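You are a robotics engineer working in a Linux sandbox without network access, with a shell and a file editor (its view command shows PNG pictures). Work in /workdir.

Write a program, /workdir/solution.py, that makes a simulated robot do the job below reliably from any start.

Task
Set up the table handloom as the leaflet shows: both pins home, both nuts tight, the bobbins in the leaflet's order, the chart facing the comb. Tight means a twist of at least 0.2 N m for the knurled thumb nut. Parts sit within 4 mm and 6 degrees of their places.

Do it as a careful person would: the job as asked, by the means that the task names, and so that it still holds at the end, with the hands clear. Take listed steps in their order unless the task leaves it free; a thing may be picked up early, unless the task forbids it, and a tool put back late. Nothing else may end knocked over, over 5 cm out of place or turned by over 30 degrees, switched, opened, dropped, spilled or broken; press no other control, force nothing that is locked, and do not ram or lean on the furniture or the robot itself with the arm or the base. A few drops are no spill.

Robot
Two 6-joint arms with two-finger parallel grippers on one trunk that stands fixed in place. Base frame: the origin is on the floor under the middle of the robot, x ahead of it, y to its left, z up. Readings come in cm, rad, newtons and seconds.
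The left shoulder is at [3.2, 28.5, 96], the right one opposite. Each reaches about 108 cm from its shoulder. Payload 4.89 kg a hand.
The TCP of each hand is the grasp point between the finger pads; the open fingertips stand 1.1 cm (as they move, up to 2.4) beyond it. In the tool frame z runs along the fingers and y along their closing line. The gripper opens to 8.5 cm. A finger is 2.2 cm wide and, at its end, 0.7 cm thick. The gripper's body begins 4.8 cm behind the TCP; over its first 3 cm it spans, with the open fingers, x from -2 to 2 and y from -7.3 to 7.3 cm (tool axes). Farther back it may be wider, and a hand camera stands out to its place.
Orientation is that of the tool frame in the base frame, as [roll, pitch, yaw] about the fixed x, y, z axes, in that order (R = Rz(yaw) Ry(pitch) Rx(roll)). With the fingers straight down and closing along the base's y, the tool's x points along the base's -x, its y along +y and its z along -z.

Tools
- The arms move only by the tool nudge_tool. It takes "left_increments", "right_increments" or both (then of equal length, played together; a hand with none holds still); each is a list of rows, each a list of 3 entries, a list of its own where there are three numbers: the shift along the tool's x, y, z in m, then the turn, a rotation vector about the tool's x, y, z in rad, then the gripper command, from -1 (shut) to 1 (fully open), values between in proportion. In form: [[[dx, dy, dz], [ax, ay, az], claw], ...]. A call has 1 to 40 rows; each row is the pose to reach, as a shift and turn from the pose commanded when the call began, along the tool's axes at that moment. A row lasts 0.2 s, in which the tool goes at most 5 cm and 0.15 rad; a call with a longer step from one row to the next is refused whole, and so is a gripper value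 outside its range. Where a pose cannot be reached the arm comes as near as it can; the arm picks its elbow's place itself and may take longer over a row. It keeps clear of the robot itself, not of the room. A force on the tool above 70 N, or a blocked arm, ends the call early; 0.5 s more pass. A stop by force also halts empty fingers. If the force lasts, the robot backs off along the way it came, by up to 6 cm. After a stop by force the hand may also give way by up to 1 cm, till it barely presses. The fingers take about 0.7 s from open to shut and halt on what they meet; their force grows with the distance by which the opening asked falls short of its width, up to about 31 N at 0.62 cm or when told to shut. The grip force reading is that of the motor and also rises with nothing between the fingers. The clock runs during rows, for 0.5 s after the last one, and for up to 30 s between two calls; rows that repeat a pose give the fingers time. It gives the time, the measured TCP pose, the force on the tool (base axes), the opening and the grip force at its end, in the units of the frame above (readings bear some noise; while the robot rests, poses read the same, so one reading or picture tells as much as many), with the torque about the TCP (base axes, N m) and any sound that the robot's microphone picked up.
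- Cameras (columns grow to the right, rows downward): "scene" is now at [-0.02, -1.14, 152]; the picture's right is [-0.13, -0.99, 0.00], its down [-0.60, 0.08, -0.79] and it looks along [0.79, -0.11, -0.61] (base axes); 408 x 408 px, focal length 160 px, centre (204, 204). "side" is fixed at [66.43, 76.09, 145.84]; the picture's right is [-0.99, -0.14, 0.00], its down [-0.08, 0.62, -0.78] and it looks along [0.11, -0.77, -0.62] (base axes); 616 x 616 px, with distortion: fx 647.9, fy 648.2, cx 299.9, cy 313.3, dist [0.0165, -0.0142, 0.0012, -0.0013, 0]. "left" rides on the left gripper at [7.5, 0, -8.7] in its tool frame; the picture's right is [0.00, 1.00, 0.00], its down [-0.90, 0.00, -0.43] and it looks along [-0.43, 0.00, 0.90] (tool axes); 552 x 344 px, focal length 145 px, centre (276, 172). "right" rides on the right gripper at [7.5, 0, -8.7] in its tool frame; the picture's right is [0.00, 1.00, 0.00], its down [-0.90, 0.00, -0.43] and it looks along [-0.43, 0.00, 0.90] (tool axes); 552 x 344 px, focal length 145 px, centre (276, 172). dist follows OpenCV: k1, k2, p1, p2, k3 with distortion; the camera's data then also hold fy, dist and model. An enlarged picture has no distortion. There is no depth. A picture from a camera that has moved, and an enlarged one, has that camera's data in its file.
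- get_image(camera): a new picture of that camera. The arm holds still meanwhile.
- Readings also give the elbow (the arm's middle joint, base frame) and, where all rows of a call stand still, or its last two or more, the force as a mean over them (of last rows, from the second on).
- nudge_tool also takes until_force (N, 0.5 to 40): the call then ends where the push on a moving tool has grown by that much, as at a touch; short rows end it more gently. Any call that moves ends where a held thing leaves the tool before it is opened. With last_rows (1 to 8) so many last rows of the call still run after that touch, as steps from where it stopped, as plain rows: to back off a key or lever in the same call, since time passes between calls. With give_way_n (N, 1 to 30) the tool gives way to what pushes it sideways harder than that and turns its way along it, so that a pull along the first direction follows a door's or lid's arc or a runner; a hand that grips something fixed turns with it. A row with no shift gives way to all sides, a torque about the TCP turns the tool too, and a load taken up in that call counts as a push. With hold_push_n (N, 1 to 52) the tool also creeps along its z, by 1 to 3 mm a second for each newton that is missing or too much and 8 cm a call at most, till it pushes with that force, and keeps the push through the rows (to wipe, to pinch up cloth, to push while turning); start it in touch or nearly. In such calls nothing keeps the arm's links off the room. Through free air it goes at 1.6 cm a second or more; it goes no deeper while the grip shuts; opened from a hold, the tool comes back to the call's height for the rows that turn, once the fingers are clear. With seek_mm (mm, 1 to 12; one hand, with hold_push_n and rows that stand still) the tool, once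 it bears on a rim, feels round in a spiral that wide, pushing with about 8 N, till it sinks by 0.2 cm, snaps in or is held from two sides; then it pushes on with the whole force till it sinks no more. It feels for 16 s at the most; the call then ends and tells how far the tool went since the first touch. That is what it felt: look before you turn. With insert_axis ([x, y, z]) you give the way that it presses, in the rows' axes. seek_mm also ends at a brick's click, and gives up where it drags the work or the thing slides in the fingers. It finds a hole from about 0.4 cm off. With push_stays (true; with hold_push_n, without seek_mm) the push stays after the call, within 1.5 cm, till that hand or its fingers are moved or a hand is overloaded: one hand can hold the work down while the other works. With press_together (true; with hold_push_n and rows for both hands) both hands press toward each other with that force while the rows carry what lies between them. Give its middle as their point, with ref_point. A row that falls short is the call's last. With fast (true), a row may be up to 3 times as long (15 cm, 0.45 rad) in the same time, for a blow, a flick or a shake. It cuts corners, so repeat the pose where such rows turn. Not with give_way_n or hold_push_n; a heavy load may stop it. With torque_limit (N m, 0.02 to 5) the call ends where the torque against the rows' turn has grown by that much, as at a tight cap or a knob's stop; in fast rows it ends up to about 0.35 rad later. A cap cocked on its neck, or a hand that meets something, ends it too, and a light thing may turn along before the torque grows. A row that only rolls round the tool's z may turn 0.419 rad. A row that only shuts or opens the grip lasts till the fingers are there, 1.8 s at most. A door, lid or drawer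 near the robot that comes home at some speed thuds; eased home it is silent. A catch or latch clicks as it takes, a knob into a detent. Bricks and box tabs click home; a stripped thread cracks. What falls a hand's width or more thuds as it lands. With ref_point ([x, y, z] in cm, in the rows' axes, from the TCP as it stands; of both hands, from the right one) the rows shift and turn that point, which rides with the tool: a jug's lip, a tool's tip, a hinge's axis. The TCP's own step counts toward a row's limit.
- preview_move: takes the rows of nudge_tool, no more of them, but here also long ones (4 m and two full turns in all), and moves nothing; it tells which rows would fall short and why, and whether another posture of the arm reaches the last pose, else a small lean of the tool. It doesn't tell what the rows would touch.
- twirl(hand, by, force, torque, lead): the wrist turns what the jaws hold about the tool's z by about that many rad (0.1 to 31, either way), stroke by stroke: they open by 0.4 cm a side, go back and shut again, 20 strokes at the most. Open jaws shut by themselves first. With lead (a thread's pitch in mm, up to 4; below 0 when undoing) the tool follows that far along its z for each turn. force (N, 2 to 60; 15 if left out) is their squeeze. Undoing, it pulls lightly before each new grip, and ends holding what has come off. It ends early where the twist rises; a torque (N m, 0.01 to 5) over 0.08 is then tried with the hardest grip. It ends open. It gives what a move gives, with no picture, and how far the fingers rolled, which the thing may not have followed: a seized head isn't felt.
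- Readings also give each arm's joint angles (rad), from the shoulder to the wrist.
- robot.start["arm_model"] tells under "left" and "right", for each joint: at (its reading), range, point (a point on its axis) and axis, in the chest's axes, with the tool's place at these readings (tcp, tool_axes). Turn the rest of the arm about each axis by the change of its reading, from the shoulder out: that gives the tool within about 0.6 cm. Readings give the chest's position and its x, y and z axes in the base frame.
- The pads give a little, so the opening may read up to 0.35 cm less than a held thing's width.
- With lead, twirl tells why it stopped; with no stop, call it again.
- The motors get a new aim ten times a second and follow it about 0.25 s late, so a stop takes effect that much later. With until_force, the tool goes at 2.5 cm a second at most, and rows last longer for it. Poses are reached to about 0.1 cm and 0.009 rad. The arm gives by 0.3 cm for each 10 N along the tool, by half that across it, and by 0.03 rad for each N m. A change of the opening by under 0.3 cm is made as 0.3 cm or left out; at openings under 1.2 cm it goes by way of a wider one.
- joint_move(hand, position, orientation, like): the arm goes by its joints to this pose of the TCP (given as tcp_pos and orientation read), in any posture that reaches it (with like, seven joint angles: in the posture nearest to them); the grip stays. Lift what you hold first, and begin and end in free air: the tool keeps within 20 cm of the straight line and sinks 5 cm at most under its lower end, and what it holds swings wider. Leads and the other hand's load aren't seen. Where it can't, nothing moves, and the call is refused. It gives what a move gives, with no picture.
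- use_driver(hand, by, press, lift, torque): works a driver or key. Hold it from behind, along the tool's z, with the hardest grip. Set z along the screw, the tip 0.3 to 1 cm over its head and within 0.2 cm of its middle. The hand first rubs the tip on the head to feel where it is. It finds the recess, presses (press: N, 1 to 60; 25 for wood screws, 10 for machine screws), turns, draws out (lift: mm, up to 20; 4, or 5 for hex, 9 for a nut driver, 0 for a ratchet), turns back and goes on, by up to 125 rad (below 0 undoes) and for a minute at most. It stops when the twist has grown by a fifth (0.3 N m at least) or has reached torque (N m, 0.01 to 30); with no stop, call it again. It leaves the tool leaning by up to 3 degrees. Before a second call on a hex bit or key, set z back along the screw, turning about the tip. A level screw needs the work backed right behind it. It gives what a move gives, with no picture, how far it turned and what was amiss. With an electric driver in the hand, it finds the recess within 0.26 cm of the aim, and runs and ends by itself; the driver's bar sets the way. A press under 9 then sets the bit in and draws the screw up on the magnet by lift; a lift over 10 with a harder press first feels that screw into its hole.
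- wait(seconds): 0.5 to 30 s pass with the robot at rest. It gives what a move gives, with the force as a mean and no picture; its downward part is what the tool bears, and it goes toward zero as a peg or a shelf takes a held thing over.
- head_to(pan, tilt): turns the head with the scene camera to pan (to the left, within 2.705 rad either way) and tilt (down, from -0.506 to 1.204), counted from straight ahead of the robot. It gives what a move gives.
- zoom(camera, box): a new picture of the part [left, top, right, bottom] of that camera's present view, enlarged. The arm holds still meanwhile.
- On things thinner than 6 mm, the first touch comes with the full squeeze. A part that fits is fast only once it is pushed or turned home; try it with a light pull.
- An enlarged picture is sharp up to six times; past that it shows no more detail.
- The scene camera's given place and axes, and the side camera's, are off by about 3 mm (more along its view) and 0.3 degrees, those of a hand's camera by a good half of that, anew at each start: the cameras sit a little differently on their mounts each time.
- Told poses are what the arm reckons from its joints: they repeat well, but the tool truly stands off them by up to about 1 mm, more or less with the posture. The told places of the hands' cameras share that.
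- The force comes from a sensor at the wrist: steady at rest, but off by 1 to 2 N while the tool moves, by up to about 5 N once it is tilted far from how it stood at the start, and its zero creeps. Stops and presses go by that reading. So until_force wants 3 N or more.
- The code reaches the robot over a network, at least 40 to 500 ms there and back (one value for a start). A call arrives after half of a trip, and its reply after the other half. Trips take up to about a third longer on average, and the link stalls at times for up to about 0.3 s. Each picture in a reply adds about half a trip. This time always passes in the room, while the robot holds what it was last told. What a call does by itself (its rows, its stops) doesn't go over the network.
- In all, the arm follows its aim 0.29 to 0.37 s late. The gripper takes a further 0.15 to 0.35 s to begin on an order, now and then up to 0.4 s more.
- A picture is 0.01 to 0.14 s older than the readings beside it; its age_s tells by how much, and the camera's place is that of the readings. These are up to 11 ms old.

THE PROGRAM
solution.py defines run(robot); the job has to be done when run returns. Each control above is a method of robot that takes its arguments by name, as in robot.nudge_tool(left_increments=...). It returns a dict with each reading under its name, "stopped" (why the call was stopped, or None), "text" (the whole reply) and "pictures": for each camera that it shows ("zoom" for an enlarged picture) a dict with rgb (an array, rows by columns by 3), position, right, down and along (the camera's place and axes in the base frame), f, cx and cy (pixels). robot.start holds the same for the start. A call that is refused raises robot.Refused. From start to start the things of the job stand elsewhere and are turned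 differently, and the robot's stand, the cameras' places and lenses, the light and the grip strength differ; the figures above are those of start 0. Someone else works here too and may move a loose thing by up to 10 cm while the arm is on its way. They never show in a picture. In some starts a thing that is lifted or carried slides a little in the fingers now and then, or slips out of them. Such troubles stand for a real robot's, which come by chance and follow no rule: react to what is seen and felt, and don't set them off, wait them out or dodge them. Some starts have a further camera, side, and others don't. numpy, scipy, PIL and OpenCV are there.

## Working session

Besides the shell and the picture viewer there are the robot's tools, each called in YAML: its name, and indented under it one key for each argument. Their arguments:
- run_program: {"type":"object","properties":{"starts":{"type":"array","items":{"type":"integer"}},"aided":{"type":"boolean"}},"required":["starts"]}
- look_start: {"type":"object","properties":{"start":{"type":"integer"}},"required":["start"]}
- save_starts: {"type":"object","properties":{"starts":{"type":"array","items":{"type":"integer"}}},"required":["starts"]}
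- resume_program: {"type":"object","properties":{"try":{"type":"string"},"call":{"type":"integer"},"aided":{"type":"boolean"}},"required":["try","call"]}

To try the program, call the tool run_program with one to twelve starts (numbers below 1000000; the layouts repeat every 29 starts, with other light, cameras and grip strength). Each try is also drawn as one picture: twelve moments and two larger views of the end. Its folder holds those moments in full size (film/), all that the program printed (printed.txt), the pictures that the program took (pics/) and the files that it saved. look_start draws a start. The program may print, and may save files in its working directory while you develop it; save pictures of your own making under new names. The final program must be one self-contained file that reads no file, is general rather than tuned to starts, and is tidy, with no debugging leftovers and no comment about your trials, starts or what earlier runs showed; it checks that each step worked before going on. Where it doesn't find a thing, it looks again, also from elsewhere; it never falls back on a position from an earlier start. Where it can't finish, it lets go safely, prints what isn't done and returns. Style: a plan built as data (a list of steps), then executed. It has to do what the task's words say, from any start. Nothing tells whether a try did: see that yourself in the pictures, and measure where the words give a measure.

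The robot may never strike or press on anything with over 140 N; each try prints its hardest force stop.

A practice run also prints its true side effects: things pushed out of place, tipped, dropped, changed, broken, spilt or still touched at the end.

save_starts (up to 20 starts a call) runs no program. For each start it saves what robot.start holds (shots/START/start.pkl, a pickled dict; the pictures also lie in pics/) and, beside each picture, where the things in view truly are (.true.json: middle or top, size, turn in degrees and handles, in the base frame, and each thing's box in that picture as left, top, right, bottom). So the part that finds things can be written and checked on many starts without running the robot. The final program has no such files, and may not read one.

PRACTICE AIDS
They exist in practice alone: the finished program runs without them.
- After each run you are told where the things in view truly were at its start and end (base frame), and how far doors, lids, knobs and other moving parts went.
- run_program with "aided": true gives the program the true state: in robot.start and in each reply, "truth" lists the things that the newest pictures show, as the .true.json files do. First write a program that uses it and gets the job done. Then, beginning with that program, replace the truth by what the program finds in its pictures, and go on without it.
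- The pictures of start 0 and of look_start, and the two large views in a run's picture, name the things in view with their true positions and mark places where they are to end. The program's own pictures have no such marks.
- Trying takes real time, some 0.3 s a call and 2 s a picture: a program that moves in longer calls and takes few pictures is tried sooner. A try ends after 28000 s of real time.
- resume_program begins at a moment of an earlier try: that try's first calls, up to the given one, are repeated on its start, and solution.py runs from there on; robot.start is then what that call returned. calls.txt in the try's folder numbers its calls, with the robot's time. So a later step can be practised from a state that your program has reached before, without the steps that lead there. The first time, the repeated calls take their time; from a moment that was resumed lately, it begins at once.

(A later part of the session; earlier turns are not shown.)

```bash
cd /workdir && cat src/e_bench.py src/f_survey.py
```

```text
# ---------------------------------------------------------------- the bench: what is where, and ways through it

TABLE_TOP = 74.0
OPENING, SNUG, AMPLE, CROSSING, SWEEP = 1.4, 0.6, 0.6, 15, 57
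BACK_OFF, LOOK_OFF = shift(z=-3), shift(-2.5, 0, -6)
EASY_AIM = tool_axes(lean=15)[:3, 2]
CUBE = np.array(list(itertools.product((-1, 1), repeat=3)))
ROOM_SHAPE = Shape(50).box((30, 160), (-110, 110), (-8, 0), False).box((106, 160), (-110, 110), (50, 90), False).finish()


def cheapest(options, surcharge):
    """Of (cost, option) pairs, the one whose cost and surcharge together are about the least."""
    best = (math.inf, None)
    for cost, option in sorted(options, key=lambda pair: pair[0]):
        if cost + 0.15 >= best[0]:
            break
        best = min(best, (cost + surcharge(option), option), key=lambda pair: pair[0])
    return best


def stand_off(arm, tool):
    """Where the hand waits and looks before it closes in; nearer to the shoulder if the arm is too short."""
    poses = [shift(*pull * unit(arm.root - tool[:3, 3])) @ tool @ LOOK_OFF for pull in (0, 2, 4)]
    return next(filter(arm.posture, poses), poses[-1])


def stride(start, end):
    distance, angle = gap_between(start, end)
    return math.hypot(distance, angle / 5)


def gates(arm, tool):
    """Poses above a tool pose, drawn back toward the shoulder, and leant or turned for a longer reach."""
    outward = unit((tool[:3, 3] - arm.root) * (1, 1, 0))
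    axes = rigid(axes=tool[:3, :3])
    leanings = [axes, turn(np.cross(outward, Z), 20) @ axes, tool_axes(heading(outward), 25)]
    return [tool @ shift(z=-back) for back in (6, 14)] + [
        shift(*tool[:3, 3] + rise * Z - pull * outward) @ leaning
        for rise, pull, leaning in itertools.product((5, 11, 18, 26), (0, 12), leanings)]


class Bench:
    """The two arms and everything that has been found on the table."""

    def __init__(self, robot):
        self.robot = robot
        self.arms = [Arm(robot, 'left', 1), Arm(robot, 'right', -1)]
        self.head = Camera(robot, 'scene', HEAD_CAMERA)
        self.surroundings = Body(shift(z=TABLE_TOP), shape=ROOM_SHAPE, name='table and shelf')
        self.things, self.lost, self.eluded, self.tried = [], [], [], []
        self.loom, self.wanted, self.achieved = {}, None, set()

    @property
    def base(self):
        return self.loom['base']

    def all(self, kind):
        return [thing for thing in self.things if thing.kind is kind]

    def spare(self, kind):
        return [thing for thing in self.all(kind) if thing not in self.loom.values()]

    def lose(self, thing):
        """Notes that a thing is not where it was thought to be."""
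        self.things.remove(thing)
        self.loom = {name: part for name, part in self.loom.items() if part is not thing or name == 'base'}
        self.lost.append(thing)

    def other(self, arm):
        return self.arms[arm is self.arms[0]]

    def holder(self, part):
        return next((arm for arm in self.arms if arm.load is part), None)

    def obstacles(self, part=None):
        return [(thing.shape, thing.pose) for thing in [self.surroundings] + self.things if thing is not part]

    @staticmethod
    def room(movers, obstacles, enough):
        for shape, pose in movers:
            back = inverse(pose)
            for other, place in obstacles:
                enough = shape.room(other, back @ place, enough)
        return enough

    def room_around(self, arm, tool, enough):
        """The room, up to enough, that an arm and its load would have in a tool pose."""
        load = [(arm.load.shape, tool @ arm.load.local)] if arm.load else []
        return self.room(arm.limbs(tool) + load, self.obstacles(arm.load) + self.other(arm).limbs(), enough)

    def route(self, arm, target, margin):
        """The shortest clear way to a tool pose through gates above both ends, or None.

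        The room that is asked for grows to the margin with the distance from the ends."""
        ends = [arm.pose, target]

        def is_free(tool):
            need = min(margin, 0.25 * min(gap_between(tool, end)[0] for end in ends) - 0.15)
            return self.room_around(arm, tool, need) >= need

        def is_clear(start, end):
            tools = [blend(start, end, share) for share in np.linspace(0, 1, 2 + int(stride(start, end) / 1.5))]
            postures = [arm.posture(tool) for tool in tools[1:]]
            return (all(postures) and all(abs(one.roll - two.roll) < 1 for one, two in itertools.pairwise(postures))
                    and all(map(is_free, tools[:0:-4])) and all(map(is_free, tools[1:])))

        nodes = ends + [gate for end in ends for gate in gates(arm, end) if arm.posture(gate) and is_free(gate)]
        queue, routes = [(0.0, 0.0, 0, 0)], {}
        while queue and 1 not in routes:
            _, spent, node, before = heapq.heappop(queue)
            if node not in routes and (node == 0 or is_clear(nodes[before], nodes[node])):
                routes[node] = routes[before] + [nodes[node]] if node else []
                for onward in set(range(len(nodes))) - set(routes):
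                    cost = spent + stride(nodes[node], nodes[onward]) + 3
                    heapq.heappush(queue, (cost + 1.5 * stride(nodes[onward], target), cost, onward, node))
        return routes.get(1)

    def back_out(self, arm):
        """Feels the hand out of a tight place, by the straight way that has the most room."""
        def roominess(end):
            return sum(self.room_around(arm, blend(arm.pose, end, share), 1) for share in (0.15, 0.3, 0.5, 0.75, 1))

        ways = [arm.pose @ shift(z=-6)] + [shift(*6 * unit(way)) @ arm.pose for way in (Z, Z - X, -X, Z + Y, Z - Y)]
        arm.move([max(filter(arm.posture, ways), key=roominess, default=ways[0])], pace=0.5, until_force=8)

    def travel(self, arm, target):
        if stride(arm.pose, target) < 0.2:
            return
        route = self.route(arm, target, 1.8) or self.route(arm, target, 0.7)
        if not route and self.room_around(arm, arm.pose, 2) < 2:
            self.back_out(arm)
            route = self.route(arm, target, 0.7)
        if not route:
            raise Trouble(f'the {arm.name} hand has no clear way')
        arm.move(route)
        if not arm.stopped and gap_between(arm.pose, target)[0] > 0.25:
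            arm.move([target], pace=1.0)
        if gap_between(arm.pose, target)[0] > 0.6:
            raise Trouble(f'the {arm.name} hand did not arrive ({arm.stopped})')

    def lookout(self, arm):
        """Where an idle hand waits, with its camera on the loom."""
        x, y = self.base.pose[:2, 3]
        return shift(x - 17, y + 40 * arm.side, TABLE_TOP + 32) @ turn(X, -30 * arm.side) @ tool_axes(lean=15)

    def park(self, arm):
        if gap_between(arm.pose, self.lookout(arm))[0] > 3:
            self.travel(arm, self.lookout(arm))

    def limbs(self):
        return [limb for arm in self.arms for limb in arm.limbs()]

    def look(self, arm, regions):
        """Pictures of each region by the working hand's camera."""
        return [View(arm.camera.picture(region), arm.camera.mount, self.limbs()) for region in regions]

    def watch(self, arm, region):
        """Pictures of a region by the idle hand's camera and the head's, with mounts that a fit may shift."""
        return [View(camera.picture(region), Body(camera.mount.pose, HAND_CAMERA), self.limbs())
                for camera in (self.other(arm).camera, self.head)]


def around(points, margin):
    return (np.reshape(points, (-1, 1, 3)) + margin * CUBE).reshape(-1, 3)


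def extent(thing, margin):
    return around(carry(thing.pose, thing.shape.middle + CUBE * (thing.shape.high - thing.shape.middle)), margin)


class Stop:
    """A pose in which a part is taken or left, and the offsets by which it comes there.

    A part that is to be screwed on wants a plumb hand that can roll either way from the loom's y."""

    def __init__(self, bench, part, pose, way=(3 * Z,), opening=OPENING, screwed=False, blockers=()):
        self.bench, self.part, self.pose, self.way, self.opening = bench, part, pose, way, opening
        self.screwed, self.blockers, self.known = screwed, list(blockers), {}
        self.poses = pose @ np.array(spins(Z, 180) if screwed else part.kind.twins)

    def awkwardness(self, grip):
        """For each way round that the part may lie, how far the tool is from hanging easily."""
        tools = self.poses @ grip.pose
        lean = np.arccos(np.clip(tools[:, :3, 2] @ EASY_AIM, -1, 1))
        return np.where(self.screwed & (tools[:, 2, 2] > -0.995), np.inf, (lean / 0.7) ** 2 + 0.4 * (1 + tools[:, 0, 0]))

    def hindrance(self, arm, grip, pose):
        """What speaks against a grip here: little room, a strained arm, and having been tried in vain before."""
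        tool, opened = pose @ grip.pose, min(grip.width + self.opening, WIDEST)
        stations = [(at, opened, [(self.part.shape, pose)]) for at in (tool, tool @ BACK_OFF, stand_off(arm, tool))]
        stations += [(shift(*offset) @ tool, grip.width, []) for offset in [0 * Z, *self.way]]
        postures = [arm.posture(station[0]) for station in stations]
        postures += [arm.posture(tool @ BACK_OFF @ turn(Z, roll)) for roll in (-SWEEP, SWEEP) if self.screwed]
        if not all(postures) or arm.side * (self.bench.base.middle[1] - tool[1, 3]) > CROSSING:
            return math.inf
        obstacles, room = self.bench.obstacles(self.part) + self.blockers, AMPLE
        for station, gap, part in stations:
            room = self.bench.room(arm.limbs(station, gap), obstacles + part, room)
            if room < 0.1:
                return math.inf
        return 2 * (AMPLE - room) + max(map(strain, postures)) + 0.7 * sum(stride(tool, other) < 2.5 for other in self.bench.tried)

    def best(self, arm, grip):
        """The cost of this grip here, and the part's pose that goes with it."""
        key = (arm.name, grip.pose.tobytes())
            self.known[key] = cheapest(zip(self.awkwardness(grip), self.poses), lambda pose: self.hindrance(arm, grip, pose))


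def best_hold(holds, stops):
    """Of (arm, grip) pairs, the easiest one that serves at all these stops, or None."""
    def surcharge(hold):
        total = 0.0
        for stop in stops:
            total += stop.best(*hold)[0] - stop.awkwardness(hold[1]).min() if total < math.inf else 0
        return total

    return cheapest([(hold[1].cost + sum(stop.awkwardness(hold[1]).min() for stop in stops), hold) for hold in holds],
                    surcharge)[1]


# ---------------------------------------------------------------- finding the kit and reading the leaflet

FIXTURES = (BASE, HOLDER, RACK, LEAFLET)
PARTS = ((UPRIGHT, 2, HOLDER), (CHART, 1, HOLDER), (COMB, 1, HOLDER), (BOBBIN, 6, HOLDER), (PIN, 2, HOLDER),
         (NUT, 2, HOLDER), (RAIL, 1, RACK), (BEAM, 2, RACK), (ROD, 2, RACK))
TABLE_LOW, TABLE_HIGH = np.array([55, -75, TABLE_TOP]), np.array([126, 60, TABLE_TOP])
OVERLOOKS = ((78, 27, 0, 10), (70, 38, -25, 20), (82, 18, 20, 15))
COARSE, WIDE = (0.6, 0.3, 0.15, 0.08), (0.8, 0.5, 0.3, 0.15, 0.08, 0.06)
CERTAIN, SURE, DOUBTFUL = 0.56, 0.45, 0.3
SUNK = 0.33


def overlook(arm, number):
    x, y, yaw, lean = OVERLOOKS[number]
    return shift(x, y * arm.side, TABLE_TOP + 36) @ tool_axes(yaw * arm.side, lean)


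def calibrate(bench):
    """Finds how each hand's camera sits on its mount by where it sees the open fingers, against two backgrounds."""
    for arm in bench.arms:
        pads, mount, views = Body(np.eye(4), shape=pads_shape()), arm.camera.mount, []
        for tool in (arm.pose, overlook(arm, 0)):
            bench.travel(arm, tool)
            views.append(View(arm.camera.picture(around(carry(arm.pose, pads.shape.edges[:, :3]), 0.7)), mount, []))
            views[-1].told = inverse(arm.pose) @ views[-1].told
        adjust([mount], [pads], views, [], (0.3, 0.2, 0.15, 0.08, 0.06, 0.04))
        if pads.support > DOUBTFUL:
            mount.put(mount.pose, CALIBRATED, pivot=carry(inverse(LENS), Z))
        else:
            mount.put(np.eye(4), HAND_CAMERA)
    bench.achieved.add('calibrated')


def overview(bench, number):
    """Pictures of the whole table from both hands, held high over it, and from the head."""
    for arm in bench.arms:
        bench.travel(arm, overlook(arm, number))
    shots = [(arm.camera, 3, [(x, y * arm.side, TABLE_TOP) for x in (56, 102) for y in (-12, 62)]) for arm in bench.arms]
    shots.append((bench.head, 4, [(x, y, TABLE_TOP + z) for x, z in ((62, 0), (120, 26)) for y in (-52, 48)]))
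    return [View(camera.picture(region, zoom), camera.mount, bench.limbs()) for camera, zoom, region in shots]


def depth_under_ground(bench, thing):
    """How far a thing reaches under the top of the table or the floor of a tray."""
    points = carry(thing.pose, thing.shape.skin)
    feet, ground = points * (1, 1, 0) + (TABLE_TOP + TRAY_FLOOR / 2) * Z, np.full(len(points), TABLE_TOP)
    for tray in bench.all(HOLDER) + bench.all(RACK):
        ground += TRAY_FLOOR * (tray.shape.clearance(carry(inverse(tray.pose), feet)) < -0.25)
    return (ground - points[:, 2]).max()


def settle(bench, thing, views):
    """Fits a loose thing; a part that sinks into the ground in this is set on it and fitted again."""
    adjust([thing], [each for each in bench.things if thing in each.chain()] or [thing], views, bench.things, COARSE)
    if thing.kind not in FIXTURES and (depth := depth_under_ground(bench, thing)) > 0.2:
        thing.put(shift(z=depth) @ thing.pose, ON_GROUND)
        adjust([thing], [thing], views, bench.things, COARSE)
        thing.put(thing.pose, astray(thing.kind))


def fitted(bench, kind, poses, spread, views):
    """Things of a kind fitted from these first guesses, the best borne out first."""
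    things = [Body(pose, spread, kind.shape, kind.name, kind) for pose in poses]
    for thing in things:
        settle(bench, thing, views)
    return sorted(things, key=lambda thing: -thing.support)


def check_stock(bench, views):
    """Fits the loose things anew; gives up for lost those that the pictures do not bear out or that eluded a hand."""
    for thing in [thing for thing in bench.things if not thing.anchor]:
        settle(bench, thing, views)
        if thing.elusive:
            bench.eluded.append(thing)
        if thing.elusive or thing.support < min(DOUBTFUL, 0.4 * thing.shown):
            bench.lose(thing)


def find_fixtures(bench, views):
    """Finds the base, the trays and the leaflet, which all face the robot, and sets the cameras roughly by them."""
    found = []
    for kind in FIXTURES:
        if not bench.all(kind):
            poses = ways_to_lie(kind, kind.rests, range(-125, -54), 1.0)
            guesses = likely_poses(kind, poses, TABLE_LOW, TABLE_HIGH, 1.0, views, bench.things, 6)
            found.append(fitted(bench, kind, guesses, FLAT, views)[0])
            bench.things.append(found[-1])
    if found:
        mounts = [] if 'aligned' in bench.achieved else [view.mount for view in views]
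        adjust(found + mounts, found, views, bench.things, WIDE)
    bench.things = [thing for thing in bench.things if thing not in found or thing.support > DOUBTFUL]
    for base in set(bench.all(BASE)) & set(found):
        base.put(base.pose, STANDING)
        bench.loom['base'] = base
        for part in set(bench.loom.values()) - {base}:
            part.anchor = base


def housings(bench, kind):
    """The poses that a part has in a pocket of the tray, or in a seat to which a lost one was on its way."""
    pockets = [tray.pose @ shift(x, y, TRAY_FLOOR) for tray in bench.all(HOLDER) for name, x, y in POCKETS if name == kind.name]
    return pockets + [thing.goal for thing in bench.lost if thing.kind is kind and thing.goal is not None]


def as_sought(bench, kind):
    """The kind, and if it has no tints of its own, with those of its lost bobbins."""
    lost = [thing.colour[:2] for thing in bench.lost if thing.kind is kind is BOBBIN]
    return kind._replace(tints=lost) if lost and bench.wanted is not None else kind


def guesses_for(bench, kind, tray, count, views):
    """Batches of poses in which a missing part may be, the likeliest batch first."""
    lost = [thing for thing in bench.lost if thing.kind is kind]
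    known = [pose for thing in lost for pose in (thing.origin, thing.pose) if pose is not None]
    yield known + housings(bench, kind), astray(kind) if lost else ON_TABLE
    boxes = [(thing.middle - 14, thing.middle + 14, 0, PLATE_TOP) for thing in lost]
    for tray in bench.all(tray):
        if tray.kind is HOLDER:
            boxes.append((tray.middle - 16, tray.middle + 16, TRAY_FLOOR, TRAY_FLOOR))
        else:
            boxes.append((tray.middle - (16, 32, 0), tray.middle + (16, 20, 0), 0, TRAY_RIM))
    step = 0.7 if kind.shape.reach > 10 else 0.45
    poses = ways_to_lie(kind, kind.rests, range(360), step)
    for low, high, foot, top in boxes + [(TABLE_LOW, TABLE_HIGH, 0, PLATE_TOP)]:
        low, high = (np.clip(corner, TABLE_LOW, TABLE_HIGH) + height * Z for corner, height in ((low, foot), (high, top)))
        others = [thing for thing in bench.things if thing.kind not in (BASE, HOLDER, RACK)]
        guesses = likely_poses(as_sought(bench, kind), poses, low, high, step, views, others, count + 6)
        yield guesses, astray(kind) if top > foot else ON_TABLE


def is_plausible(bench, part):
    """Whether a part in this pose would have something under it, and be housed or sunk into nothing."""
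    others = [thing for thing in [bench.surroundings] + bench.things if thing.kind is not RACK or part.shape.reach < 10]
    if any(math.dist(carry(pose, part.shape.middle), part.middle) < 1 for pose in housings(bench, part.kind)):
        others = bench.all(part.kind)
    elif bench.room([(part.shape, shift(z=-1) @ part.pose)], bench.obstacles(), 0.2) >= 0.2:
        return False
    poses = [(other.shape, inverse(other.pose) @ part.pose) for other in others]
    return all(min(shape.room(part.shape, pose, 0), shape.clearance(carry(pose, part.shape.core)).min()) > -SUNK
               for shape, pose in poses)


def hue(view, points, others):
    """The colour that a view shows at those of the points that nothing covers: two tints and a lightness."""
    points = points[view.uncovered(points, others)]
    if len(points) < 8:
        return np.full(3, np.nan)
    tone = np.median(view.sample(view.project(points)), axis=0)
    return np.r_[tint_of(tone), 0.4 * np.log(tone).mean()]


def ring(radius):
    return np.array([radius * carry(spin, X) for spin in spins(Z, 20)])


def turn_right_way(bench, part, views):
    """Turns the model of a chart or a nut over if its print or its hole is seen on the other side; tells whether."""
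    def facing(view, normal):
        return unit(view.pose[:3, 3] - part.middle) @ part.pose[:3, :3] @ normal

    def is_printed(view, side):
        field = carry(part.pose, [(x, 0, z) for x in np.arange(-2.5, 3, 0.5) for z in np.arange(3, 9, 0.5)])
        return np.std(tint_of(view.sample(view.project(field)))[..., 0]) > 0.1

    def is_bored(view, side):
        end = NUT_HEIGHT * (side < 0) * Z
        inner, outer = (hue(view, carry(part.pose, end + ring(radius)), others)[2] for radius in (0.28, 0.52))
        return None if np.isnan(inner + outer) else outer - inner > 0.12

    if part.kind not in (CHART, NUT):
        return False
    normal, is_marked, axis = (-Y, is_printed, Z) if part.kind is CHART else (-Z, is_bored, X)
    others = [thing for thing in bench.things if thing is not part]
    for view in sorted(views, key=lambda each: -abs(facing(each, normal))):
        side = facing(view, normal)
        if abs(side) > 0.25 and (marked := is_marked(view, side)) is not None:
            if marked != (side > 0):
                flip = shift(*part.shape.middle) @ turn(axis, 180) @ shift(*-part.shape.middle)
                part.local, part.prior = part.local @ flip, part.prior @ flip
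            return marked != (side > 0)
    return False


def appraise(bench, part, views):
    """Notes a candidate's colour, and gives its support, less for a wrong colour and for having eluded a hand."""
    colours = [hue(view, carry(part.pose, part.shape.core), bench.things) for view in views]
    if np.isnan(colours).all():
        return 0.0
    part.colour = np.nanmedian(colours, axis=0)
    eluded = sum(thing.kind is part.kind and math.dist(thing.middle, part.middle) < 2 for thing in bench.eluded)
    return part.support - 0.4 * stain(part.colour[:2], as_sought(bench, part.kind).tints) - 0.06 * min(eluded, 2)


def enlist(bench, candidates, least, views):
    """Counts the best of the (merit, part) candidates to the things on the bench, till there are enough of each kind."""
    for merit, part in sorted(candidates, key=lambda pair: 0.04 * (pair[1].pose[2, 2] < 0.9) - pair[0]):
        if merit > least and part.kind.name in missing(bench) and is_plausible(bench, part):
            turn_right_way(bench, part, views)
            bench.things.append(part)


def find_parts(bench, views, rounds=None, least=SURE):
    """Searches ever farther for the missing parts; short of a certain find, takes the best that there is."""
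    searches = [(kind, itertools.islice(guesses_for(bench, kind, tray, count, views), rounds)) for kind, count, tray in PARTS]
    candidates = []
    while batches := [(kind, batch) for kind, search in searches if kind.name in missing(bench) and (batch := next(search, None))]:
        found = [part for kind, batch in batches for part in fitted(bench, kind, *batch, views) if part.support > SURE]
        candidates += [(appraise(bench, part, views), part) for part in found]
        enlist(bench, candidates, CERTAIN, views)
    enlist(bench, candidates, least, views)


def read_leaflet(bench):
    """Reads the colours of the six bobbins, from left to right, off the leaflet's view from above."""
    leaflet, = bench.all(LEAFLET)
    panel = around(carry(leaflet.pose, [on_plan(14 * a, 8 * b) for a, b in SQUARE]), 0.8)
    others, readings = [thing for thing in bench.things if thing is not leaflet], []
    for camera in [arm.camera for arm in bench.arms] + [bench.head]:
        view, copy = View(camera.picture(panel), camera.mount, bench.limbs()), Body(leaflet.pose, STANDING, leaflet.shape)
        adjust([copy], [copy], [view], others, COARSE)
        dots = [carry(copy.pose, [on_plan(peg + x, y) for x, y, _ in ring(0.85)]) for peg in PEG_XS]
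        reading = np.array([hue(view, dot, others) for dot in dots])
        if copy.support > SURE and np.isfinite(reading).all():
            readings.append(reading)
    if readings:
        bench.wanted = np.median(readings, axis=0)


def bobbin_for(bench, peg):
    """The loose bobbin, if there is one, whose colour the leaflet shows on this peg."""
    if bench.wanted is None or not bench.spare(BOBBIN):
        return []
    seen = np.array([bobbin.colour for bobbin in bench.spare(BOBBIN)])
    cast = np.mean([bobbin.colour for bobbin in bench.all(BOBBIN)], axis=0) - bench.wanted.mean(0)
    pegs = [each for each in range(len(PEG_XS)) if f'bobbin {each + 1}' not in bench.loom]
    rows, columns = linear_sum_assignment(((seen - cast - bench.wanted[pegs, None]) ** 2).sum(2))
    return [bench.spare(BOBBIN)[column] for row, column in zip(rows, columns) if pegs[row] == peg]


def align_cameras(bench, views):
    """Turns the three cameras on their mounts till they agree on the parts that are found at a first glance."""
    find_parts(bench, views, 2, CERTAIN)
    seen = [thing for thing in bench.things if thing.kind not in (HOLDER, RACK, LEAFLET)]
    adjust(seen + [view.mount for view in views], seen, views, bench.things, (0.3, 0.2, 0.15, 0.08, 0.06, 0.04))
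    bench.achieved.add('aligned')


def missing(bench):
    counts = [(kind, 1) for kind in (BASE, LEAFLET)] + [(kind, count) for kind, count, _ in PARTS]
    return [kind.name for kind, count in counts if len(bench.all(kind)) < count]


def take_stock(bench):
    """Looks over the table, from one place after another, till nothing is missing."""
    for arm in bench.arms:
        if arm.has_dropped:
            arm.load.put(arm.load.pose, ASTRAY)
            bench.lose(arm.load)
            arm.load = None
    for number in range(len(OVERLOOKS)):
        views = overview(bench, number)
        check_stock(bench, views)
        find_fixtures(bench, views)
        if 'aligned' not in bench.achieved and bench.all(BASE):
            align_cameras(bench, views)
        find_parts(bench, views)
        if bench.wanted is None and bench.all(LEAFLET):
            read_leaflet(bench)
        if not missing(bench) and bench.wanted is not None:
            bench.lost = []
            break
    if not bench.all(BASE):
        raise Trouble('the base is nowhere to be seen')
    bench.achieved.add('surveyed')
```

```bash
cd /workdir && cat src/g_handling.py
```

```text
# ---------------------------------------------------------------- taking, regrasping and leaving parts

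HEAVIEST = 3.0


def resting(bench, part, opening=OPENING):
    return Stop(bench, part, part.pose, part.way_in, opening)


def holds(arms, grips):
    return list(itertools.product(arms, grips))


def let_go(arm, opening=OPENING):
    """Opens the fingers and draws the hand back; the part is then taken to stay where it is."""
    part, arm.load = arm.load, None
    if part:
        part.put(part.pose, astray(part.kind))
    arm.set_gap(max(arm.gap, arm.grasp) + opening)
    arm.move([arm.pose @ BACK_OFF, stand_off(arm, arm.pose)], pace=1.5)


def close_in(bench, arm, grip, source):
    """Looks at the part from near by, then shuts the fingers on it; gives its pose between them."""
    part, expected = source.part, source.part.pose
    hold = inverse(source.pose) @ source.best(arm, grip)[1] @ grip.pose
    bench.tried.append(expected @ hold)
    if arm.gap > grip.width + source.opening + 1:
        arm.set_gap(grip.width + source.opening)
    bench.travel(arm, stand_off(arm, expected @ hold))
    arm.set_gap(grip.width + source.opening)
    views = bench.look(arm, [extent(part, 1.5)])
    adjust([part], [part], views, bench.things)
    if part.support < DOUBTFUL or misplacement(part.kind, part.pose, expected) > 1.5:
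        raise Trouble(f'the {part.name} is not where it was')
    if part.kind is NUT and turn_right_way(bench, part, views):
        part.elusive = False
        raise Trouble('the nut lies the other way up')
    tool, arm.grasp, arm.tare = part.pose @ hold, grip.width, arm.lift
    arm.move([tool @ BACK_OFF])
    arm.move([tool @ shift(z=grip.press)], pace=0.5, until_force=5)
    if gap_between(arm.pose, tool)[0] > 0.3 + grip.press:
        arm.move([tool @ BACK_OFF, stand_off(arm, tool)], pace=1.5)
        raise Trouble(f'the fingers met something on the way to the {part.name}')
    miss = to_twist(inverse(arm.pose) @ tool) * (1, 0, 1, 0, 1, 0)
    arm.set_gap(0)
    if abs(arm.gap - grip.width) > 0.35 or arm.gap < 0.4 * grip.width:
        let_go(arm)
        raise Trouble(f'the fingers missed the {part.name}')
    return arm.pose @ from_twist(miss) @ inverse(grip.pose)


def take_over(arm, part, pose):
    part.put(pose, ROLLED if part.kind is COMB else IN_HAND, arm.hand, carry(inverse(pose) @ arm.pose, 1.5 * Z))
    arm.load, arm.grasp = part, arm.gap


def find_in_hand(bench, arm, views, thorough=False):
    """Fits the held part anew, for it may have slid down between the fingers or, after a knock, tipped there."""
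    part, pinch = arm.load, arm.pose @ shift(z=1.5)
    before, spread = part.pose, np.maximum(SLID, ROLLED if part.kind is COMB else IN_HAND)
    pads = carry(arm.pose, [(x, 0, fingertip(arm.gap) - z) for x in (-1, 0, 1) for z in (0.1, 1, 2, 3)])
    adjust([part], [part], views, bench.things)
    thorough = thorough or part.support < CERTAIN
    found = [(part.support + 0.04, part.support, part.pose)]
    tips = (-12, -6, 0, 6, 12) if thorough and part.shape.reach > 3 else [0]
    for drop, tip in itertools.product(np.arange(-0.7 * thorough, 3.6, 0.7), tips):
        pose = pinch @ shift(*-drop * pinch[2, :3] * (1, 0, 1)) @ turn(Y, tip) @ inverse(pinch) @ before
        if part.shape.clearance(carry(inverse(pose), pads)).min() < 0.1:
            part.put(pose, spread, arm.hand, part.pivot)
            adjust([part], [part], views, bench.things, (0.4, 0.2, 0.08, 0.04))
            found.append((part.support, part.support, part.pose))
    _, part.support, pose = max(found, key=lambda entry: entry[0])
    take_over(arm, part, pose)


def pick(bench, arm, grip, source):
    """Takes the part and lifts it clear: farther if it has slid, and not at all if it is stuck or the grip fails."""
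    part = source.part
    bench.park(bench.other(arm))
    take_over(arm, part, close_in(bench, arm, grip, source))
    tool, part.origin, part.elusive = arm.pose, part.pose, False
    arm.move([shift(*offset) @ tool for offset in source.way[::-1]], pace=1.0, rest=2)
    stuck = arm.tare - arm.lift > HEAVIEST
    if stuck or arm.gap < arm.grasp - 0.4:
        arm.move([shift(*offset) @ tool for offset in [*source.way[1:], 0 * Z]], pace=0.5, until_force=10 if stuck else 4)
        let_go(arm)
        part.put(part.origin, astray(part.kind))
        raise Trouble(f'the {part.name} ' + ('is stuck' if stuck else 'slid through the fingers'))
    bench.tried.pop()
    if np.ptp(carry(part.pose, part.shape.skin)[:, 2]) > 3:
        region, expected = np.vstack([extent(part, 1), extent(part, 1) - 2.5 * Z]), part.middle
        find_in_hand(bench, arm, bench.look(arm, [region]) + bench.watch(arm, region))
        if (sag := expected[2] - part.middle[2]) > 0.4:
            arm.move([shift(z=sag) @ arm.pose], pace=1.0)


def table_area(bench):
    """The half planes that bound the stretch of table on which the base, the trays and the leaflet stand."""
    return ConvexHull(np.vstack([extent(thing, 0)[:, :2] for thing in bench.things if thing.kind in FIXTURES])).equations


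def room_for(bench, part, pose, enough):
    others = [(thing.shape, thing.pose) for thing in bench.things if part not in thing.chain()]
    return bench.room([(part.shape, pose)], others, enough)


def has_room(bench, part, pose, margin):
    """Whether the part would stand well on the table in this pose, and clear of all else."""
    foot = carry(pose, part.shape.skin)[:, :2]
    return (np.c_[foot, np.ones(len(foot))] @ table_area(bench).T).max() < 0.5 and room_for(bench, part, pose, margin) >= margin


def fits_in_tray(bench, part, pose):
    """Whether the part would lie on the floor of the small parts' tray in this pose, and clear of all else."""
    def is_within(tray):
        foot = carry(inverse(tray.pose) @ pose, part.shape.skin)[:, :2]
        return (foot > tray.shape.low[:2] + 1.5).all() and (foot < tray.shape.high[:2] - 1.5).all()

    return any(map(is_within, bench.all(HOLDER))) and room_for(bench, part, shift(z=1.05) @ pose, 1) >= 1


def steady_rests(kind):
    return kind.rests[1:] if kind in (COMB, CHART) else kind.rests


def free_spots(bench, part, rests):
    """Stops at which the part can be laid on the table or in the tray, those near the middle first."""
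    places = sorted(itertools.product(range(58, 104, 3), range(-36, 37, 3)), key=lambda at: math.dist(at, (70, 0)))
    for (x, y), pose in itertools.product(places, ways_to_lie(part.kind, rests, range(0, 360, 45), 1.0)):
        pose = shift(x, y, TABLE_TOP) @ pose
        if fits_in_tray(bench, part, shift(z=TRAY_FLOOR) @ pose):
            yield Stop(bench, part, shift(z=TRAY_FLOOR) @ pose)
        elif has_room(bench, part, pose, 2.0):
            yield Stop(bench, part, pose)


def stages(bench, part):
    """Roomy spots by way of which a part that lies awkwardly can be righted, the better way up first."""
    for rest in steady_rests(part.kind)[:2]:
        if spots := list(itertools.islice(free_spots(bench, part, [rest]), 30)):
            yield max(spots, key=lambda spot: round(room_for(bench, part, shift(z=1.1) @ spot.pose, 5), 1))


def take_up(bench, part, goal=None):
    """Picks the part up, if any grip gets at it: best so that it can go on to the goal, or else be laid a better way up.

    Gives the hold if that serves at the goal."""
    sources, part.elusive = [resting(bench, part, opening) for opening in (OPENING, SNUG)], True
    for onward in itertools.chain([goal] if goal else [], stages(bench, part), [None]):
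        for source in sources:
            if hold := best_hold(holds(bench.arms, part.kind.grips), [source, onward] if onward else [source]):
                pick(bench, *hold, source)
                return hold if onward is goal else None
    return None


def slide(bench, part, pose):
    """Draws a part along the table to a pose near by; tells whether a hand could get at it to do so."""
    source = Stop(bench, part, part.pose, ())
    if hold := best_hold(holds(bench.arms, part.kind.tugs), [source, Stop(bench, part, pose, ())]):
        arm = hold[0]
        bench.park(bench.other(arm))
        close_in(bench, *hold, source)
        arm.move([pose @ inverse(part.pose) @ arm.pose], pace=0.5, until_force=15)
        part.put(pose, STANDING if part.kind is BASE else ON_TABLE)
        let_go(arm)
        adjust([part], [part], bench.look(arm, [extent(part, 0.5)]), bench.things, COARSE)
        if part.support < SURE:
            raise Trouble(f'the {part.name} did not follow')
    return bool(hold)


def work_free(bench, part):
    """Slides a part away from what it lies against, to where the fingers get at it."""
    poses = [shift(*carry(spin, reach * X)) @ part.pose for reach in (2.5, 4) for spin in spins(Z, 30)]
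    least = room_for(bench, part, part.pose, 0) - 0.1
    for pose in sorted(poses if part.kind.tugs else [], key=lambda pose: -room_for(bench, part, shift(z=1) @ pose, 2)):
        if (all(room_for(bench, part, blend(part.pose, pose, share), 0) > least for share in (0.3, 0.6, 1))
                and best_hold(holds(bench.arms, part.kind.grips), [Stop(bench, part, pose)])):
            return slide(bench, part, pose)
    return False


def set_down(bench, arm, spot):
    """Lowers the held part at a stop till it bears and lets it go, unless it is caught on the way; tells which."""
    part, pose = arm.load, spot.best(arm, arm.grip)[1]
    tool = pose @ arm.grip.pose
    bench.park(bench.other(arm))
    bench.travel(arm, shift(*spot.way[0]) @ tool)
    arm.move([shift(*offset) @ tool for offset in [*spot.way[1:], -0.15 * Z]], pace=0.5, until_force=4)
    if gap_between(arm.pose, tool)[0] > 0.8:
        arm.move([shift(*spot.way[0]) @ tool], pace=1.0)
        return False
    let_go(arm)
    part.put(pose, astray(part.kind))
    part.way_in = spot.way
    return True


def lay_down(bench, arm, goal=None, back=False):
    """Puts the held part on a free spot or back (that first, if so told), where it can be taken on to the goal, if any."""
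    def is_reached(spot):
        return spot.best(arm, arm.grip)[0] < math.inf

    def serves(spot):
        return not goal or best_hold(holds(bench.arms, part.kind.grips), [goal, spot])

    part = arm.load
    origin = filter(is_reached, [Stop(bench, part, part.origin, part.way_in)])
    others = itertools.islice(free_spots(bench, part, steady_rests(part.kind)), 300)
    others = itertools.islice(filter(is_reached, others), 40)
    spots = filter(serves, itertools.chain(origin, others) if back else itertools.chain(others, origin))
    return any(set_down(bench, arm, spot) for spot in itertools.islice(spots, 3))


def hand_over(bench, giver, goal):
    """Passes the held part to the other hand, if that can take it in a grip that serves at the goal."""
    part, taker = giver.load, bench.other(giver)
    for lean, yaw, roll in itertools.product((60, 90, 30), (-60, -90), (0, 90, -90, 180)):
        tool = shift(64, 0, TABLE_TOP + 26) @ tool_axes(yaw * giver.side, lean) @ turn(Z, roll)
        if giver.posture(tool) and giver.posture(stand_off(giver, tool)) and bench.route(giver, tool, 1.8):
            offer = Stop(bench, part, tool @ part.local, (), blockers=giver.limbs(tool) + giver.limbs(tool, giver.gap + OPENING))
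            if hold := best_hold(holds([taker], part.kind.grips), [goal, offer]):
                bench.travel(giver, tool)
                pose = close_in(bench, *hold, offer)
                giver.load = None
                take_over(taker, part, pose)
                let_go(giver)
                return hold
    return None


def make_room(bench, part):
    """Lays aside the nearest loose part that hems this one in."""
    def distance(other):
        return bench.room([(part.shape, part.pose)], [(other.shape, other.pose)], 5)

    neighbours = [other for kind in (BOBBIN, NUT, PIN, BEAM, ROD, RAIL) for other in bench.spare(kind) if other is not part]
    for other in sorted((other for other in neighbours if distance(other) < 5), key=distance):
        take_up(bench, other)
        if arm := bench.holder(other):
            return lay_down(bench, arm)
    return None


def free_hands(bench, keep=None):
    for arm in bench.arms:
        if arm.load not in (None, keep) and not lay_down(bench, arm, back=True):
            raise Trouble(f'there is no room to lay the {arm.load.name} down')


def regrasp(bench, arm, goal):
    """Lays the held part down or hands it over, for a better grip; gives the new hold if there is one."""
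    if lay_down(bench, arm, goal):
        return None
    if hold := hand_over(bench, arm, goal):
        return hold
    for onward in [*stages(bench, arm.load), None]:
        if lay_down(bench, arm, onward):
            break
    return None


def fetch(bench, part, goal):
    """Gets the part into a hand that can take it to the goal; gives that hand and the pose that the part will have."""
    free_hands(bench, part)
    for _ in range(12):
        if not (arm := bench.holder(part)):
            hold = take_up(bench, part, goal)
            if not (bench.holder(part) or work_free(bench, part) or make_room(bench, part)):
                raise Trouble(f'no grip gets at the {part.name}')
        elif goal.best(arm, arm.grip)[0] < math.inf:
            hold = (arm, arm.grip)
        else:
            hold = regrasp(bench, arm, goal)
        if hold:
            return hold[0], goal.best(*hold)[1]
    raise Trouble(f'no grip takes the {part.name} to its seat')
```

```bash
cd /workdir && cat src/h_seats.py src/i_plan.py
```

```text
# ---------------------------------------------------------------- putting parts into their seats
# A seat is set by marks on the parts that bear it; its way lists the offsets by which the part comes in.

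Seat = namedtuple('Seat', 'name kind marks way peg', defaults=[None])
Fit = namedtuple('Fit', 'merit support pose')
SIDES = {'left': -POST_X, 'right': POST_X}
IN_PLACE = 0.3
THREAD_HEIGHT, THREAD_LEAD, STROKE, TIGHT = 0.63, 1.0, 1.8, 0.3


def seat_pose(bench, seat):
    """Where the part belongs, by the places of the parts that bear it."""
    marks = np.array([carry(bench.loom[host].pose, point) for host, point in seat.marks])
    axes = rigid(axes=bench.base.pose[:3, :3])
    if len(marks) > 1:
        axes = swing(axes[:3, 0], marks[1] - marks[0]) @ axes
    return shift(*marks.mean(0)) @ axes


def seat_stop(bench, seat, part):
    way = carry(rigid(axes=bench.base.pose[:3, :3]), seat.way)
    return Stop(bench, part, seat_pose(bench, seat), way, (2 if seat.kind is CHART else 1) * OPENING, seat.kind is NUT)


def sight_seat(bench, arm, seat, part, regions):
    """Fits the part and the parts that bear it to new pictures from both hands and the head; gives the views."""
    free = list(dict.fromkeys([bench.base, part] + [bench.loom[host] for host, _ in seat.marks]))
    watched = bench.watch(arm, np.vstack(regions + [extent(part, 1), extent(bench.base, 0)]))
    views = bench.look(arm, regions) + watched
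    seen = list(dict.fromkeys(free + list(bench.loom.values())))
    adjust(free + [view.mount for view in watched], seen, views, bench.things)
    if bench.base.support < SURE:
        adjust([bench.base], list(bench.loom.values()), views, bench.things, WIDE)
        adjust(free + [view.mount for view in watched], seen, views, bench.things)
    if bench.base.support < DOUBTFUL:
        raise Trouble('the base is not where it was')
    return views


def line_up(bench, arm, seat, twin, doubt):
    """Brings the held part over its seat and gives the tool pose in which it is home."""
    part = arm.load

    def home():
        return seat_pose(bench, seat) @ twin @ inverse(part.local)

    hover = shift(*seat_stop(bench, seat, part).way[0])
    bench.travel(arm, hover @ home())
    for _ in range(4):
        marks = [carry(bench.loom[host].pose, point) for host, point in seat.marks]
        views = sight_seat(bench, arm, seat, part, [around([mark, carry(hover, mark)], 2.5) for mark in marks])
        find_in_hand(bench, arm, views, doubt)
        if part.support < DOUBTFUL:
            break
        doubt = False
        if misplacement(part.kind, part.pose, hover @ seat_pose(bench, seat) @ twin) < 0.45:
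            return home()
        arm.move([shift(z=0.5) @ hover @ home(), hover @ home()], pace=1.0)
    raise Trouble(f'the {seat.name} could not be lined up')


def insert(bench, arm, seat, twin):
    """Feels the held part down into its seat and eases off; where it meets something, lifts it and lines it up again.

    If it comes down on the rim of its seat once more, it feels round there for the opening."""
    def shortfall():
        return (arm.pose[:3, 3] - home[:3, 3]) @ outward

    slack, beyond = (THREAD_HEIGHT + 0.2, 0) if seat.kind is NUT else (IN_PLACE, 0.12)
    for attempt, force in enumerate((5, 5, 8) if seat.kind is NUT else (9, 12, 15)):
        home = line_up(bench, arm, seat, twin, attempt > 0)
        way = seat_stop(bench, seat, arm.load).way
        outward = unit(way[-1])
        arm.move([shift(*offset) @ home for offset in [*way[1:], -beyond * outward]], pace=0.5, until_force=force)
        if attempt and seat.kind not in (BEAM, ROD, NUT) and abs(shortfall() - way[-1] @ outward + 0.2) < 0.6:
            arm.seek(-outward)
            arm.move([shift(*-(shortfall() + beyond) * outward) @ arm.pose], pace=0.5, until_force=force)
        if (short := shortfall()) < slack:
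            if seat.kind in (COMB, CHART):
                arm.move([shift(z=0.15) @ arm.pose])
            return
        arm.move([shift(*offset) @ home for offset in way[::-1] if offset @ outward > short - 0.1] or [arm.pose], pace=1.0)
    raise Trouble(f'the {seat.name} does not go in')


def push_home(bench, arm, seat, twin):
    """Pushes the held pin in by stages and looks after each, for the light base slides where the pin meets something.

    Near home the fingers take the pin afresh, so that it does not bind in its holes."""
    def shortfall():
        return -(inverse(seat_pose(bench, seat)) @ pin.pose)[1, 3]

    def push_to(aim):
        arm.move([shift(*(shortfall() - aim) * bench.base.pose[:3, 1]) @ arm.pose], pace=0.5, until_force=15)

    pin = arm.load
    arm.move([shift(*-(PIN_SHANK + 0.3) * bench.base.pose[:3, 1]) @ line_up(bench, arm, seat, twin, False)], pace=0.5)
    for aim in (PIN_SHANK - 1.5, 0.8, -0.3, -0.3, -0.3):
        if aim < 0:
            arm.set_gap(arm.grasp + SNUG)
            arm.set_gap(0)
        push_to(aim)
        sight_seat(bench, arm, seat, pin, [extent(pin, 2)])
        if shortfall() < 0.12:
            return
        if shortfall() > max(aim + 1, 2.5):
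            push_to(PIN_SHANK + 1.2)
            raise Trouble(f'the {seat.name} does not go in')


def is_seated(bench, seat, part, views, benefit=0.04):
    """Fits the part in its seat, short of it, leaning there and anywhere near; tells whether it fits best in the seat.

    The seat has the benefit of the doubt, the more so against the loose fit, which may slide along the line of sight."""
    def fit(pose, handicap, spread=ON_LOOM):
        part.put(pose, spread, pivot=np.zeros(3) if spread is ON_LOOM else None)
        adjust([part], [part], views, bench.things, (0.15, 0.1, 0.06, 0.04))
        return Fit(part.support - handicap, part.support, part.pose)

    screwed_on = seat.kind is NUT and f'{seat.name} tight' not in bench.achieved
    home, outward = seat_pose(bench, seat) @ shift(z=THREAD_HEIGHT * screwed_on), unit(seat_stop(bench, seat, part).way[-1])
    loose = fit(part.pose, benefit + 0.1, astray(part.kind))
    is_near = np.linalg.norm(part.middle - carry(home, part.shape.middle)) < IN_PLACE and seat.kind is not PIN
    right, wrong = [fit(home, 0)], [fit(shift(*reach * outward) @ home, benefit) for reach in (0.5, 1.0, 1.6)]
    if seat.kind in (COMB, CHART):
        (right if seat.kind is CHART else wrong).extend(fit(home @ turn(X, lean), benefit) for lean in (-5, 5))
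    (right if is_near else wrong).append(loose._replace(pose=right[0].pose) if is_near else loose)
    best = max(right + wrong, key=lambda each: each.merit)
    part.support = best.support
    if best.support > DOUBTFUL and any(each is best for each in right):
        part.put(best.pose, ON_LOOM, bench.base, np.zeros(3))
        bench.loom[seat.name] = part
    else:
        part.put(best.pose, astray(part.kind))
        bench.loom.pop(seat.name, None)
    return seat.name in bench.loom


def has_fallen_in(bench, seat):
    """Whether a part that got away has ended up in this seat."""
    for part in bench.spare(seat.kind) if seat.peg is None else bobbin_for(bench, seat.peg):
        if not bench.holder(part) and misplacement(part.kind, part.pose, seat_pose(bench, seat)) < 1:
            for arm in bench.arms:
                bench.park(arm)
            part.way_in = seat_stop(bench, seat, part).way
            return is_seated(bench, seat, part, sight_seat(bench, bench.arms[0], seat, part, [extent(part, 2)]), 0.0)
    return False


def part_for(bench, seat):
    """Of the parts that suit the seat: one in a hand, else the nearest that needs no second grip, else the nearest."""
    def is_handy(part):
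        return bench.holder(part) or best_hold(holds(bench.arms, part.kind.grips), [seat_stop(bench, seat, part), resting(bench, part)])

    parts = bench.spare(seat.kind) if seat.peg is None else bobbin_for(bench, seat.peg)
    if not parts:
        raise Trouble(f'the {seat.name} is nowhere to be seen')
    parts.sort(key=lambda part: 0 if bench.holder(part) else np.linalg.norm(part.middle - seat_pose(bench, seat)[:3, 3]))
    return next(filter(is_handy, parts), parts[0]) if len(parts) > 1 else parts[0]


def install(seat, bench):
    """Takes a part to its seat and leaves it there; the chart, should it tip in its slot, is pinched upright again."""
    def check():
        if not is_seated(bench, seat, part, sight_seat(bench, arm, seat, part, [extent(part, 2)])):
            raise Trouble(f'the {seat.name} is not in its seat')

    if has_fallen_in(bench, seat):
        return
    part = part_for(bench, seat)
    goal = seat_stop(bench, seat, part)
    part.goal = goal.pose
    arm, pose = fetch(bench, part, goal)
    bench.park(bench.other(arm))
    (push_home if seat.kind is PIN else insert)(bench, arm, seat, inverse(goal.pose) @ pose)
    tool, part.way_in = arm.pose, goal.way
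    if seat.kind is NUT:
        part.put(part.pose, LEVEL)
        arm.load = None
        arm.twirl(1.0, TIGHT, THREAD_LEAD)
        arm.move([arm.pose @ BACK_OFF], pace=1.5)
    else:
        let_go(arm, goal.opening)
    check()
    for _ in range(4):
        if seat.kind is CHART and angle_between(part.pose[:3, 2], Z) > 3:
            arm.move([tool @ BACK_OFF, tool], pace=0.5, until_force=5)
            arm.set_gap(0)
            let_go(arm, goal.opening)
            check()


def tighten(seat, bench):
    """Screws a nut down in short strokes that keep the fingers off the pegs, till it twice holds against the twist."""
    free_hands(bench)
    nut = bench.loom[seat.name]
    stop = seat_stop(bench, seat, nut)
    if not (hold := best_hold(holds(bench.arms, NUT.grips), [stop])):
        raise Trouble(f'no hand gets at the {seat.name}')
    (arm, grip), stalls = hold, 0
    twin = inverse(stop.pose) @ stop.best(*hold)[1]
    bench.park(bench.other(arm))
    bench.travel(arm, shift(z=THREAD_HEIGHT) @ stop.pose @ twin @ grip.pose @ BACK_OFF)
    arm.set_gap(grip.width + 1.2)
    sight_seat(bench, arm, seat, nut, [extent(nut, 2)])
    home = seat_pose(bench, seat) @ twin @ grip.pose
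    height = (inverse(seat_pose(bench, seat)) @ nut.pose)[2, 3]
    arm.move([shift(z=height) @ home], pace=0.5, until_force=5)
    for _ in range(40):
        arm.move([shift(z=max(height, 0.1)) @ home @ turn(Z, -SWEEP)])
        rolled = arm.twirl(STROKE, TIGHT, THREAD_LEAD)
        height -= rolled * THREAD_LEAD / (20 * math.pi)
        stalls = stalls + 1 if 'twist' in (arm.stopped or '') else 0
        if stalls >= 2 and rolled < 0.2:
            break
    arm.move([home @ BACK_OFF], pace=1.5)
    nut.put(seat_pose(bench, seat) @ shift(z=max(height, 0)), ON_LOOM, bench.base, np.zeros(3))
    if stalls < 2:
        raise Trouble(f'the {seat.name} does not tighten')
    if height > IN_PLACE:
        raise Trouble(f'the {seat.name} sticks above the head rail')
    bench.achieved.add(f'{seat.name} tight')


def studs_in_reach(bench, pose):
    """Whether a plumb hand will get at both nuts with the base in this pose."""
    def reaches(arm, x):
        nut = pose @ shift(x, 0, PLATE_TOP + POST_LENGTH + RAIL_THICKNESS + THREAD_HEIGHT)
        posture = arm.posture(nut @ NUT.grips[0].pose @ BACK_OFF)
        return posture and posture.elbow > 0.36

    return all(any(reaches(arm, x) for arm in bench.arms) for x in SIDES.values())


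def draw_base_near(bench):
    """Slides the base by the least that brings both nuts within reach."""
    free_hands(bench)
    base = bench.base
    moves = sorted(itertools.product(np.arange(0, -12, -0.5), np.arange(-3, 3.1, 0.5), range(-12, 13, 3)),
                   key=lambda move: math.hypot(move[0], move[1], 0.3 * move[2]))
    for x, y, yaw in moves:
        pose = shift(x, y) @ base.pose @ turn(Z, yaw)
        if (studs_in_reach(bench, shift(x=1.0) @ pose)
                and all(has_room(bench, base, blend(base.pose, pose, share), 0.7 * share) for share in (1, 0.5))
                and slide(bench, base, pose)):
            return
    raise Trouble('the base cannot be brought within reach')


# ---------------------------------------------------------------- the plan

def on_uprights(y, z):
    return [(f'{side} upright', (0, y, z)) for side in SIDES]


def from_above(depth, clearance=3.6):
    return [(0, 0, depth + clearance), (0, 0, depth + 0.3)]


def over_hook(side):
    return [(0, 2.2 * side, 3.0), (0, 0.6 * side, 2.2), (0, 0.25 * side, 1.7), (0, 0.05 * side, 0.6)]


FRAME = [
    *(Seat(f'{side} upright', UPRIGHT, [('base', (x, 0, PLATE_TOP))], from_above(SOCKET_TOP - PLATE_TOP))
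      for side, x in SIDES.items()),
    *(Seat(f'{side} pin', PIN, [('base', (x, -SOCKET_FACE, PIN_Z))], [(0, -PIN_SHANK - 1.2, 0), (0, -PIN_SHANK - 0.3, 0)])
      for side, x in SIDES.items()),
    Seat('comb', COMB, [('base', (0, COMB_Y, PLATE_TOP))], from_above(SLOT_TOP - PLATE_TOP)),
    Seat('chart', CHART, [('base', (0, CHART_Y, PLATE_TOP))], from_above(SLOT_TOP - PLATE_TOP)),
    Seat('lower beam', BEAM, on_uprights(-HOOK_Y, HOOK_SEATS[0] + 0.5),
         [(0, -2.8, 4.2), (0, -2.0, 3.0), (0, -0.8, 2.2), (0, -0.25, 1.8), (0, -0.05, 0.6)]),
    Seat('front rod', ROD, on_uprights(-HOOK_Y, HOOK_SEATS[1] + 0.5),
         [(0, -2.6, 2.6), (0, -0.8, 2.1), (0, -0.25, 1.7), (0, -0.05, 0.6)]),
    Seat('back rod', ROD, on_uprights(HOOK_Y, HOOK_SEATS[1] + 0.5), over_hook(1)),
    Seat('upper beam', BEAM, on_uprights(-HOOK_Y, HOOK_SEATS[2] + 0.5), over_hook(-1)),
    Seat('head rail', RAIL, on_uprights(0, POST_LENGTH), from_above(STUD_LENGTH, 1.6)),
]
NUTS = [Seat(f'{side} nut', NUT, [(f'{side} upright', (0, 0, POST_LENGTH + RAIL_THICKNESS))], [(0, 0, 2.6), (0, 0, 1.4)])
        for side in SIDES]
BOBBINS = [Seat(f'bobbin {peg + 1}', BOBBIN, [('head rail', (x, 0, RAIL_THICKNESS))], from_above(PEG_LENGTH, 2.2), peg)
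           for peg, x in enumerate(PEG_XS)][::-1]


def inspect(bench):
    """With the hands clear, looks whether every part is still in its seat."""
    for arm in bench.arms:
        bench.park(arm)
    region, parts = np.vstack([extent(part, 1) for part in bench.loom.values()]), list(bench.loom.values())
    cameras = [arm.camera for arm in bench.arms] + [bench.head]
    views = [View(camera.picture(region), Body(camera.mount.pose, HAND_CAMERA), bench.limbs()) for camera in cameras]
    adjust(parts + [view.mount for view in views], parts, views, bench.things)
    if bench.base.support < DOUBTFUL:
        raise Trouble('the base is not where it was')
    for seat in FRAME + NUTS + BOBBINS:
        part = bench.loom[seat.name]
        if part.shown > 0.5 and part.support < 0.5 * DOUBTFUL:
            bench.lose(part)
            bench.achieved.discard(f'{seat.name} tight')
            raise Trouble(f'the {seat.name} has left its seat')
        if seat.kind is COMB and not is_seated(bench, seat, part, views, 0.1):
            raise Trouble(f'the {seat.name} has tipped in its slot')
    bench.achieved.add('inspected')


Step = namedtuple('Step', 'name act is_done')


def achieving(name, act, mark):
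    return Step(name, act, lambda bench: mark in bench.achieved)


def installing(seat):
    return Step(f'put the {seat.name} in place', functools.partial(install, seat), lambda bench: seat.name in bench.loom)


def tightening(seat):
    return achieving(f'tighten the {seat.name}', functools.partial(tighten, seat), f'{seat.name} tight')


def is_near_enough(bench):
    return 'base' in bench.loom and ('right nut tight' in bench.achieved or studs_in_reach(bench, bench.base.pose))


PLAN = [
    achieving('calibrate the cameras', calibrate, 'calibrated'),
    achieving('find the parts and read the leaflet', take_stock, 'surveyed'),
    Step('stand the base within reach', draw_base_near, is_near_enough),
    *map(installing, FRAME),
    *(step(seat) for seat in NUTS for step in (installing, tightening)),
    *map(installing, BOBBINS),
    achieving('inspect the loom', inspect, 'inspected'),
]
PATIENCE = 6


def undone(bench):
    return [step for step in PLAN if not step.is_done(bench)]


def give_up(bench):
    """Lays down what the hands hold and takes them clear."""
    for arm in bench.arms:
        try:
            if arm.has_dropped:
                arm.load = None
            if arm.load and not lay_down(bench, arm, back=True):
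                arm.move([shift(z=TABLE_TOP - arm.pose[2, 3]) @ arm.pose], pace=0.5, until_force=4)
                let_go(arm)
            bench.travel(arm, shift(62, 30 * arm.side, TABLE_TOP + 34) @ tool_axes())
        except Exception as trouble:
            print(f'clearing the {arm.name} hand: {trouble}')


def run(robot):
    """Does the first step of the plan that is not done, again and again; after a trouble it takes stock anew."""
    bench, setbacks = Bench(robot), Counter()
    while (steps := undone(bench)) and setbacks[steps[0].name] < PATIENCE:
        try:
            steps[0].act(bench)
        except Exception as trouble:
            print(f'{steps[0].name}: {trouble}')
            setbacks[steps[0].name] += 1
            bench.achieved.discard('surveyed')
    if steps:
        give_up(bench)
        print('not done:', '; '.join(step.name for step in steps if step is not PLAN[1] or len(bench.loom) < 2))
    else:
        print('the loom is set up')
```

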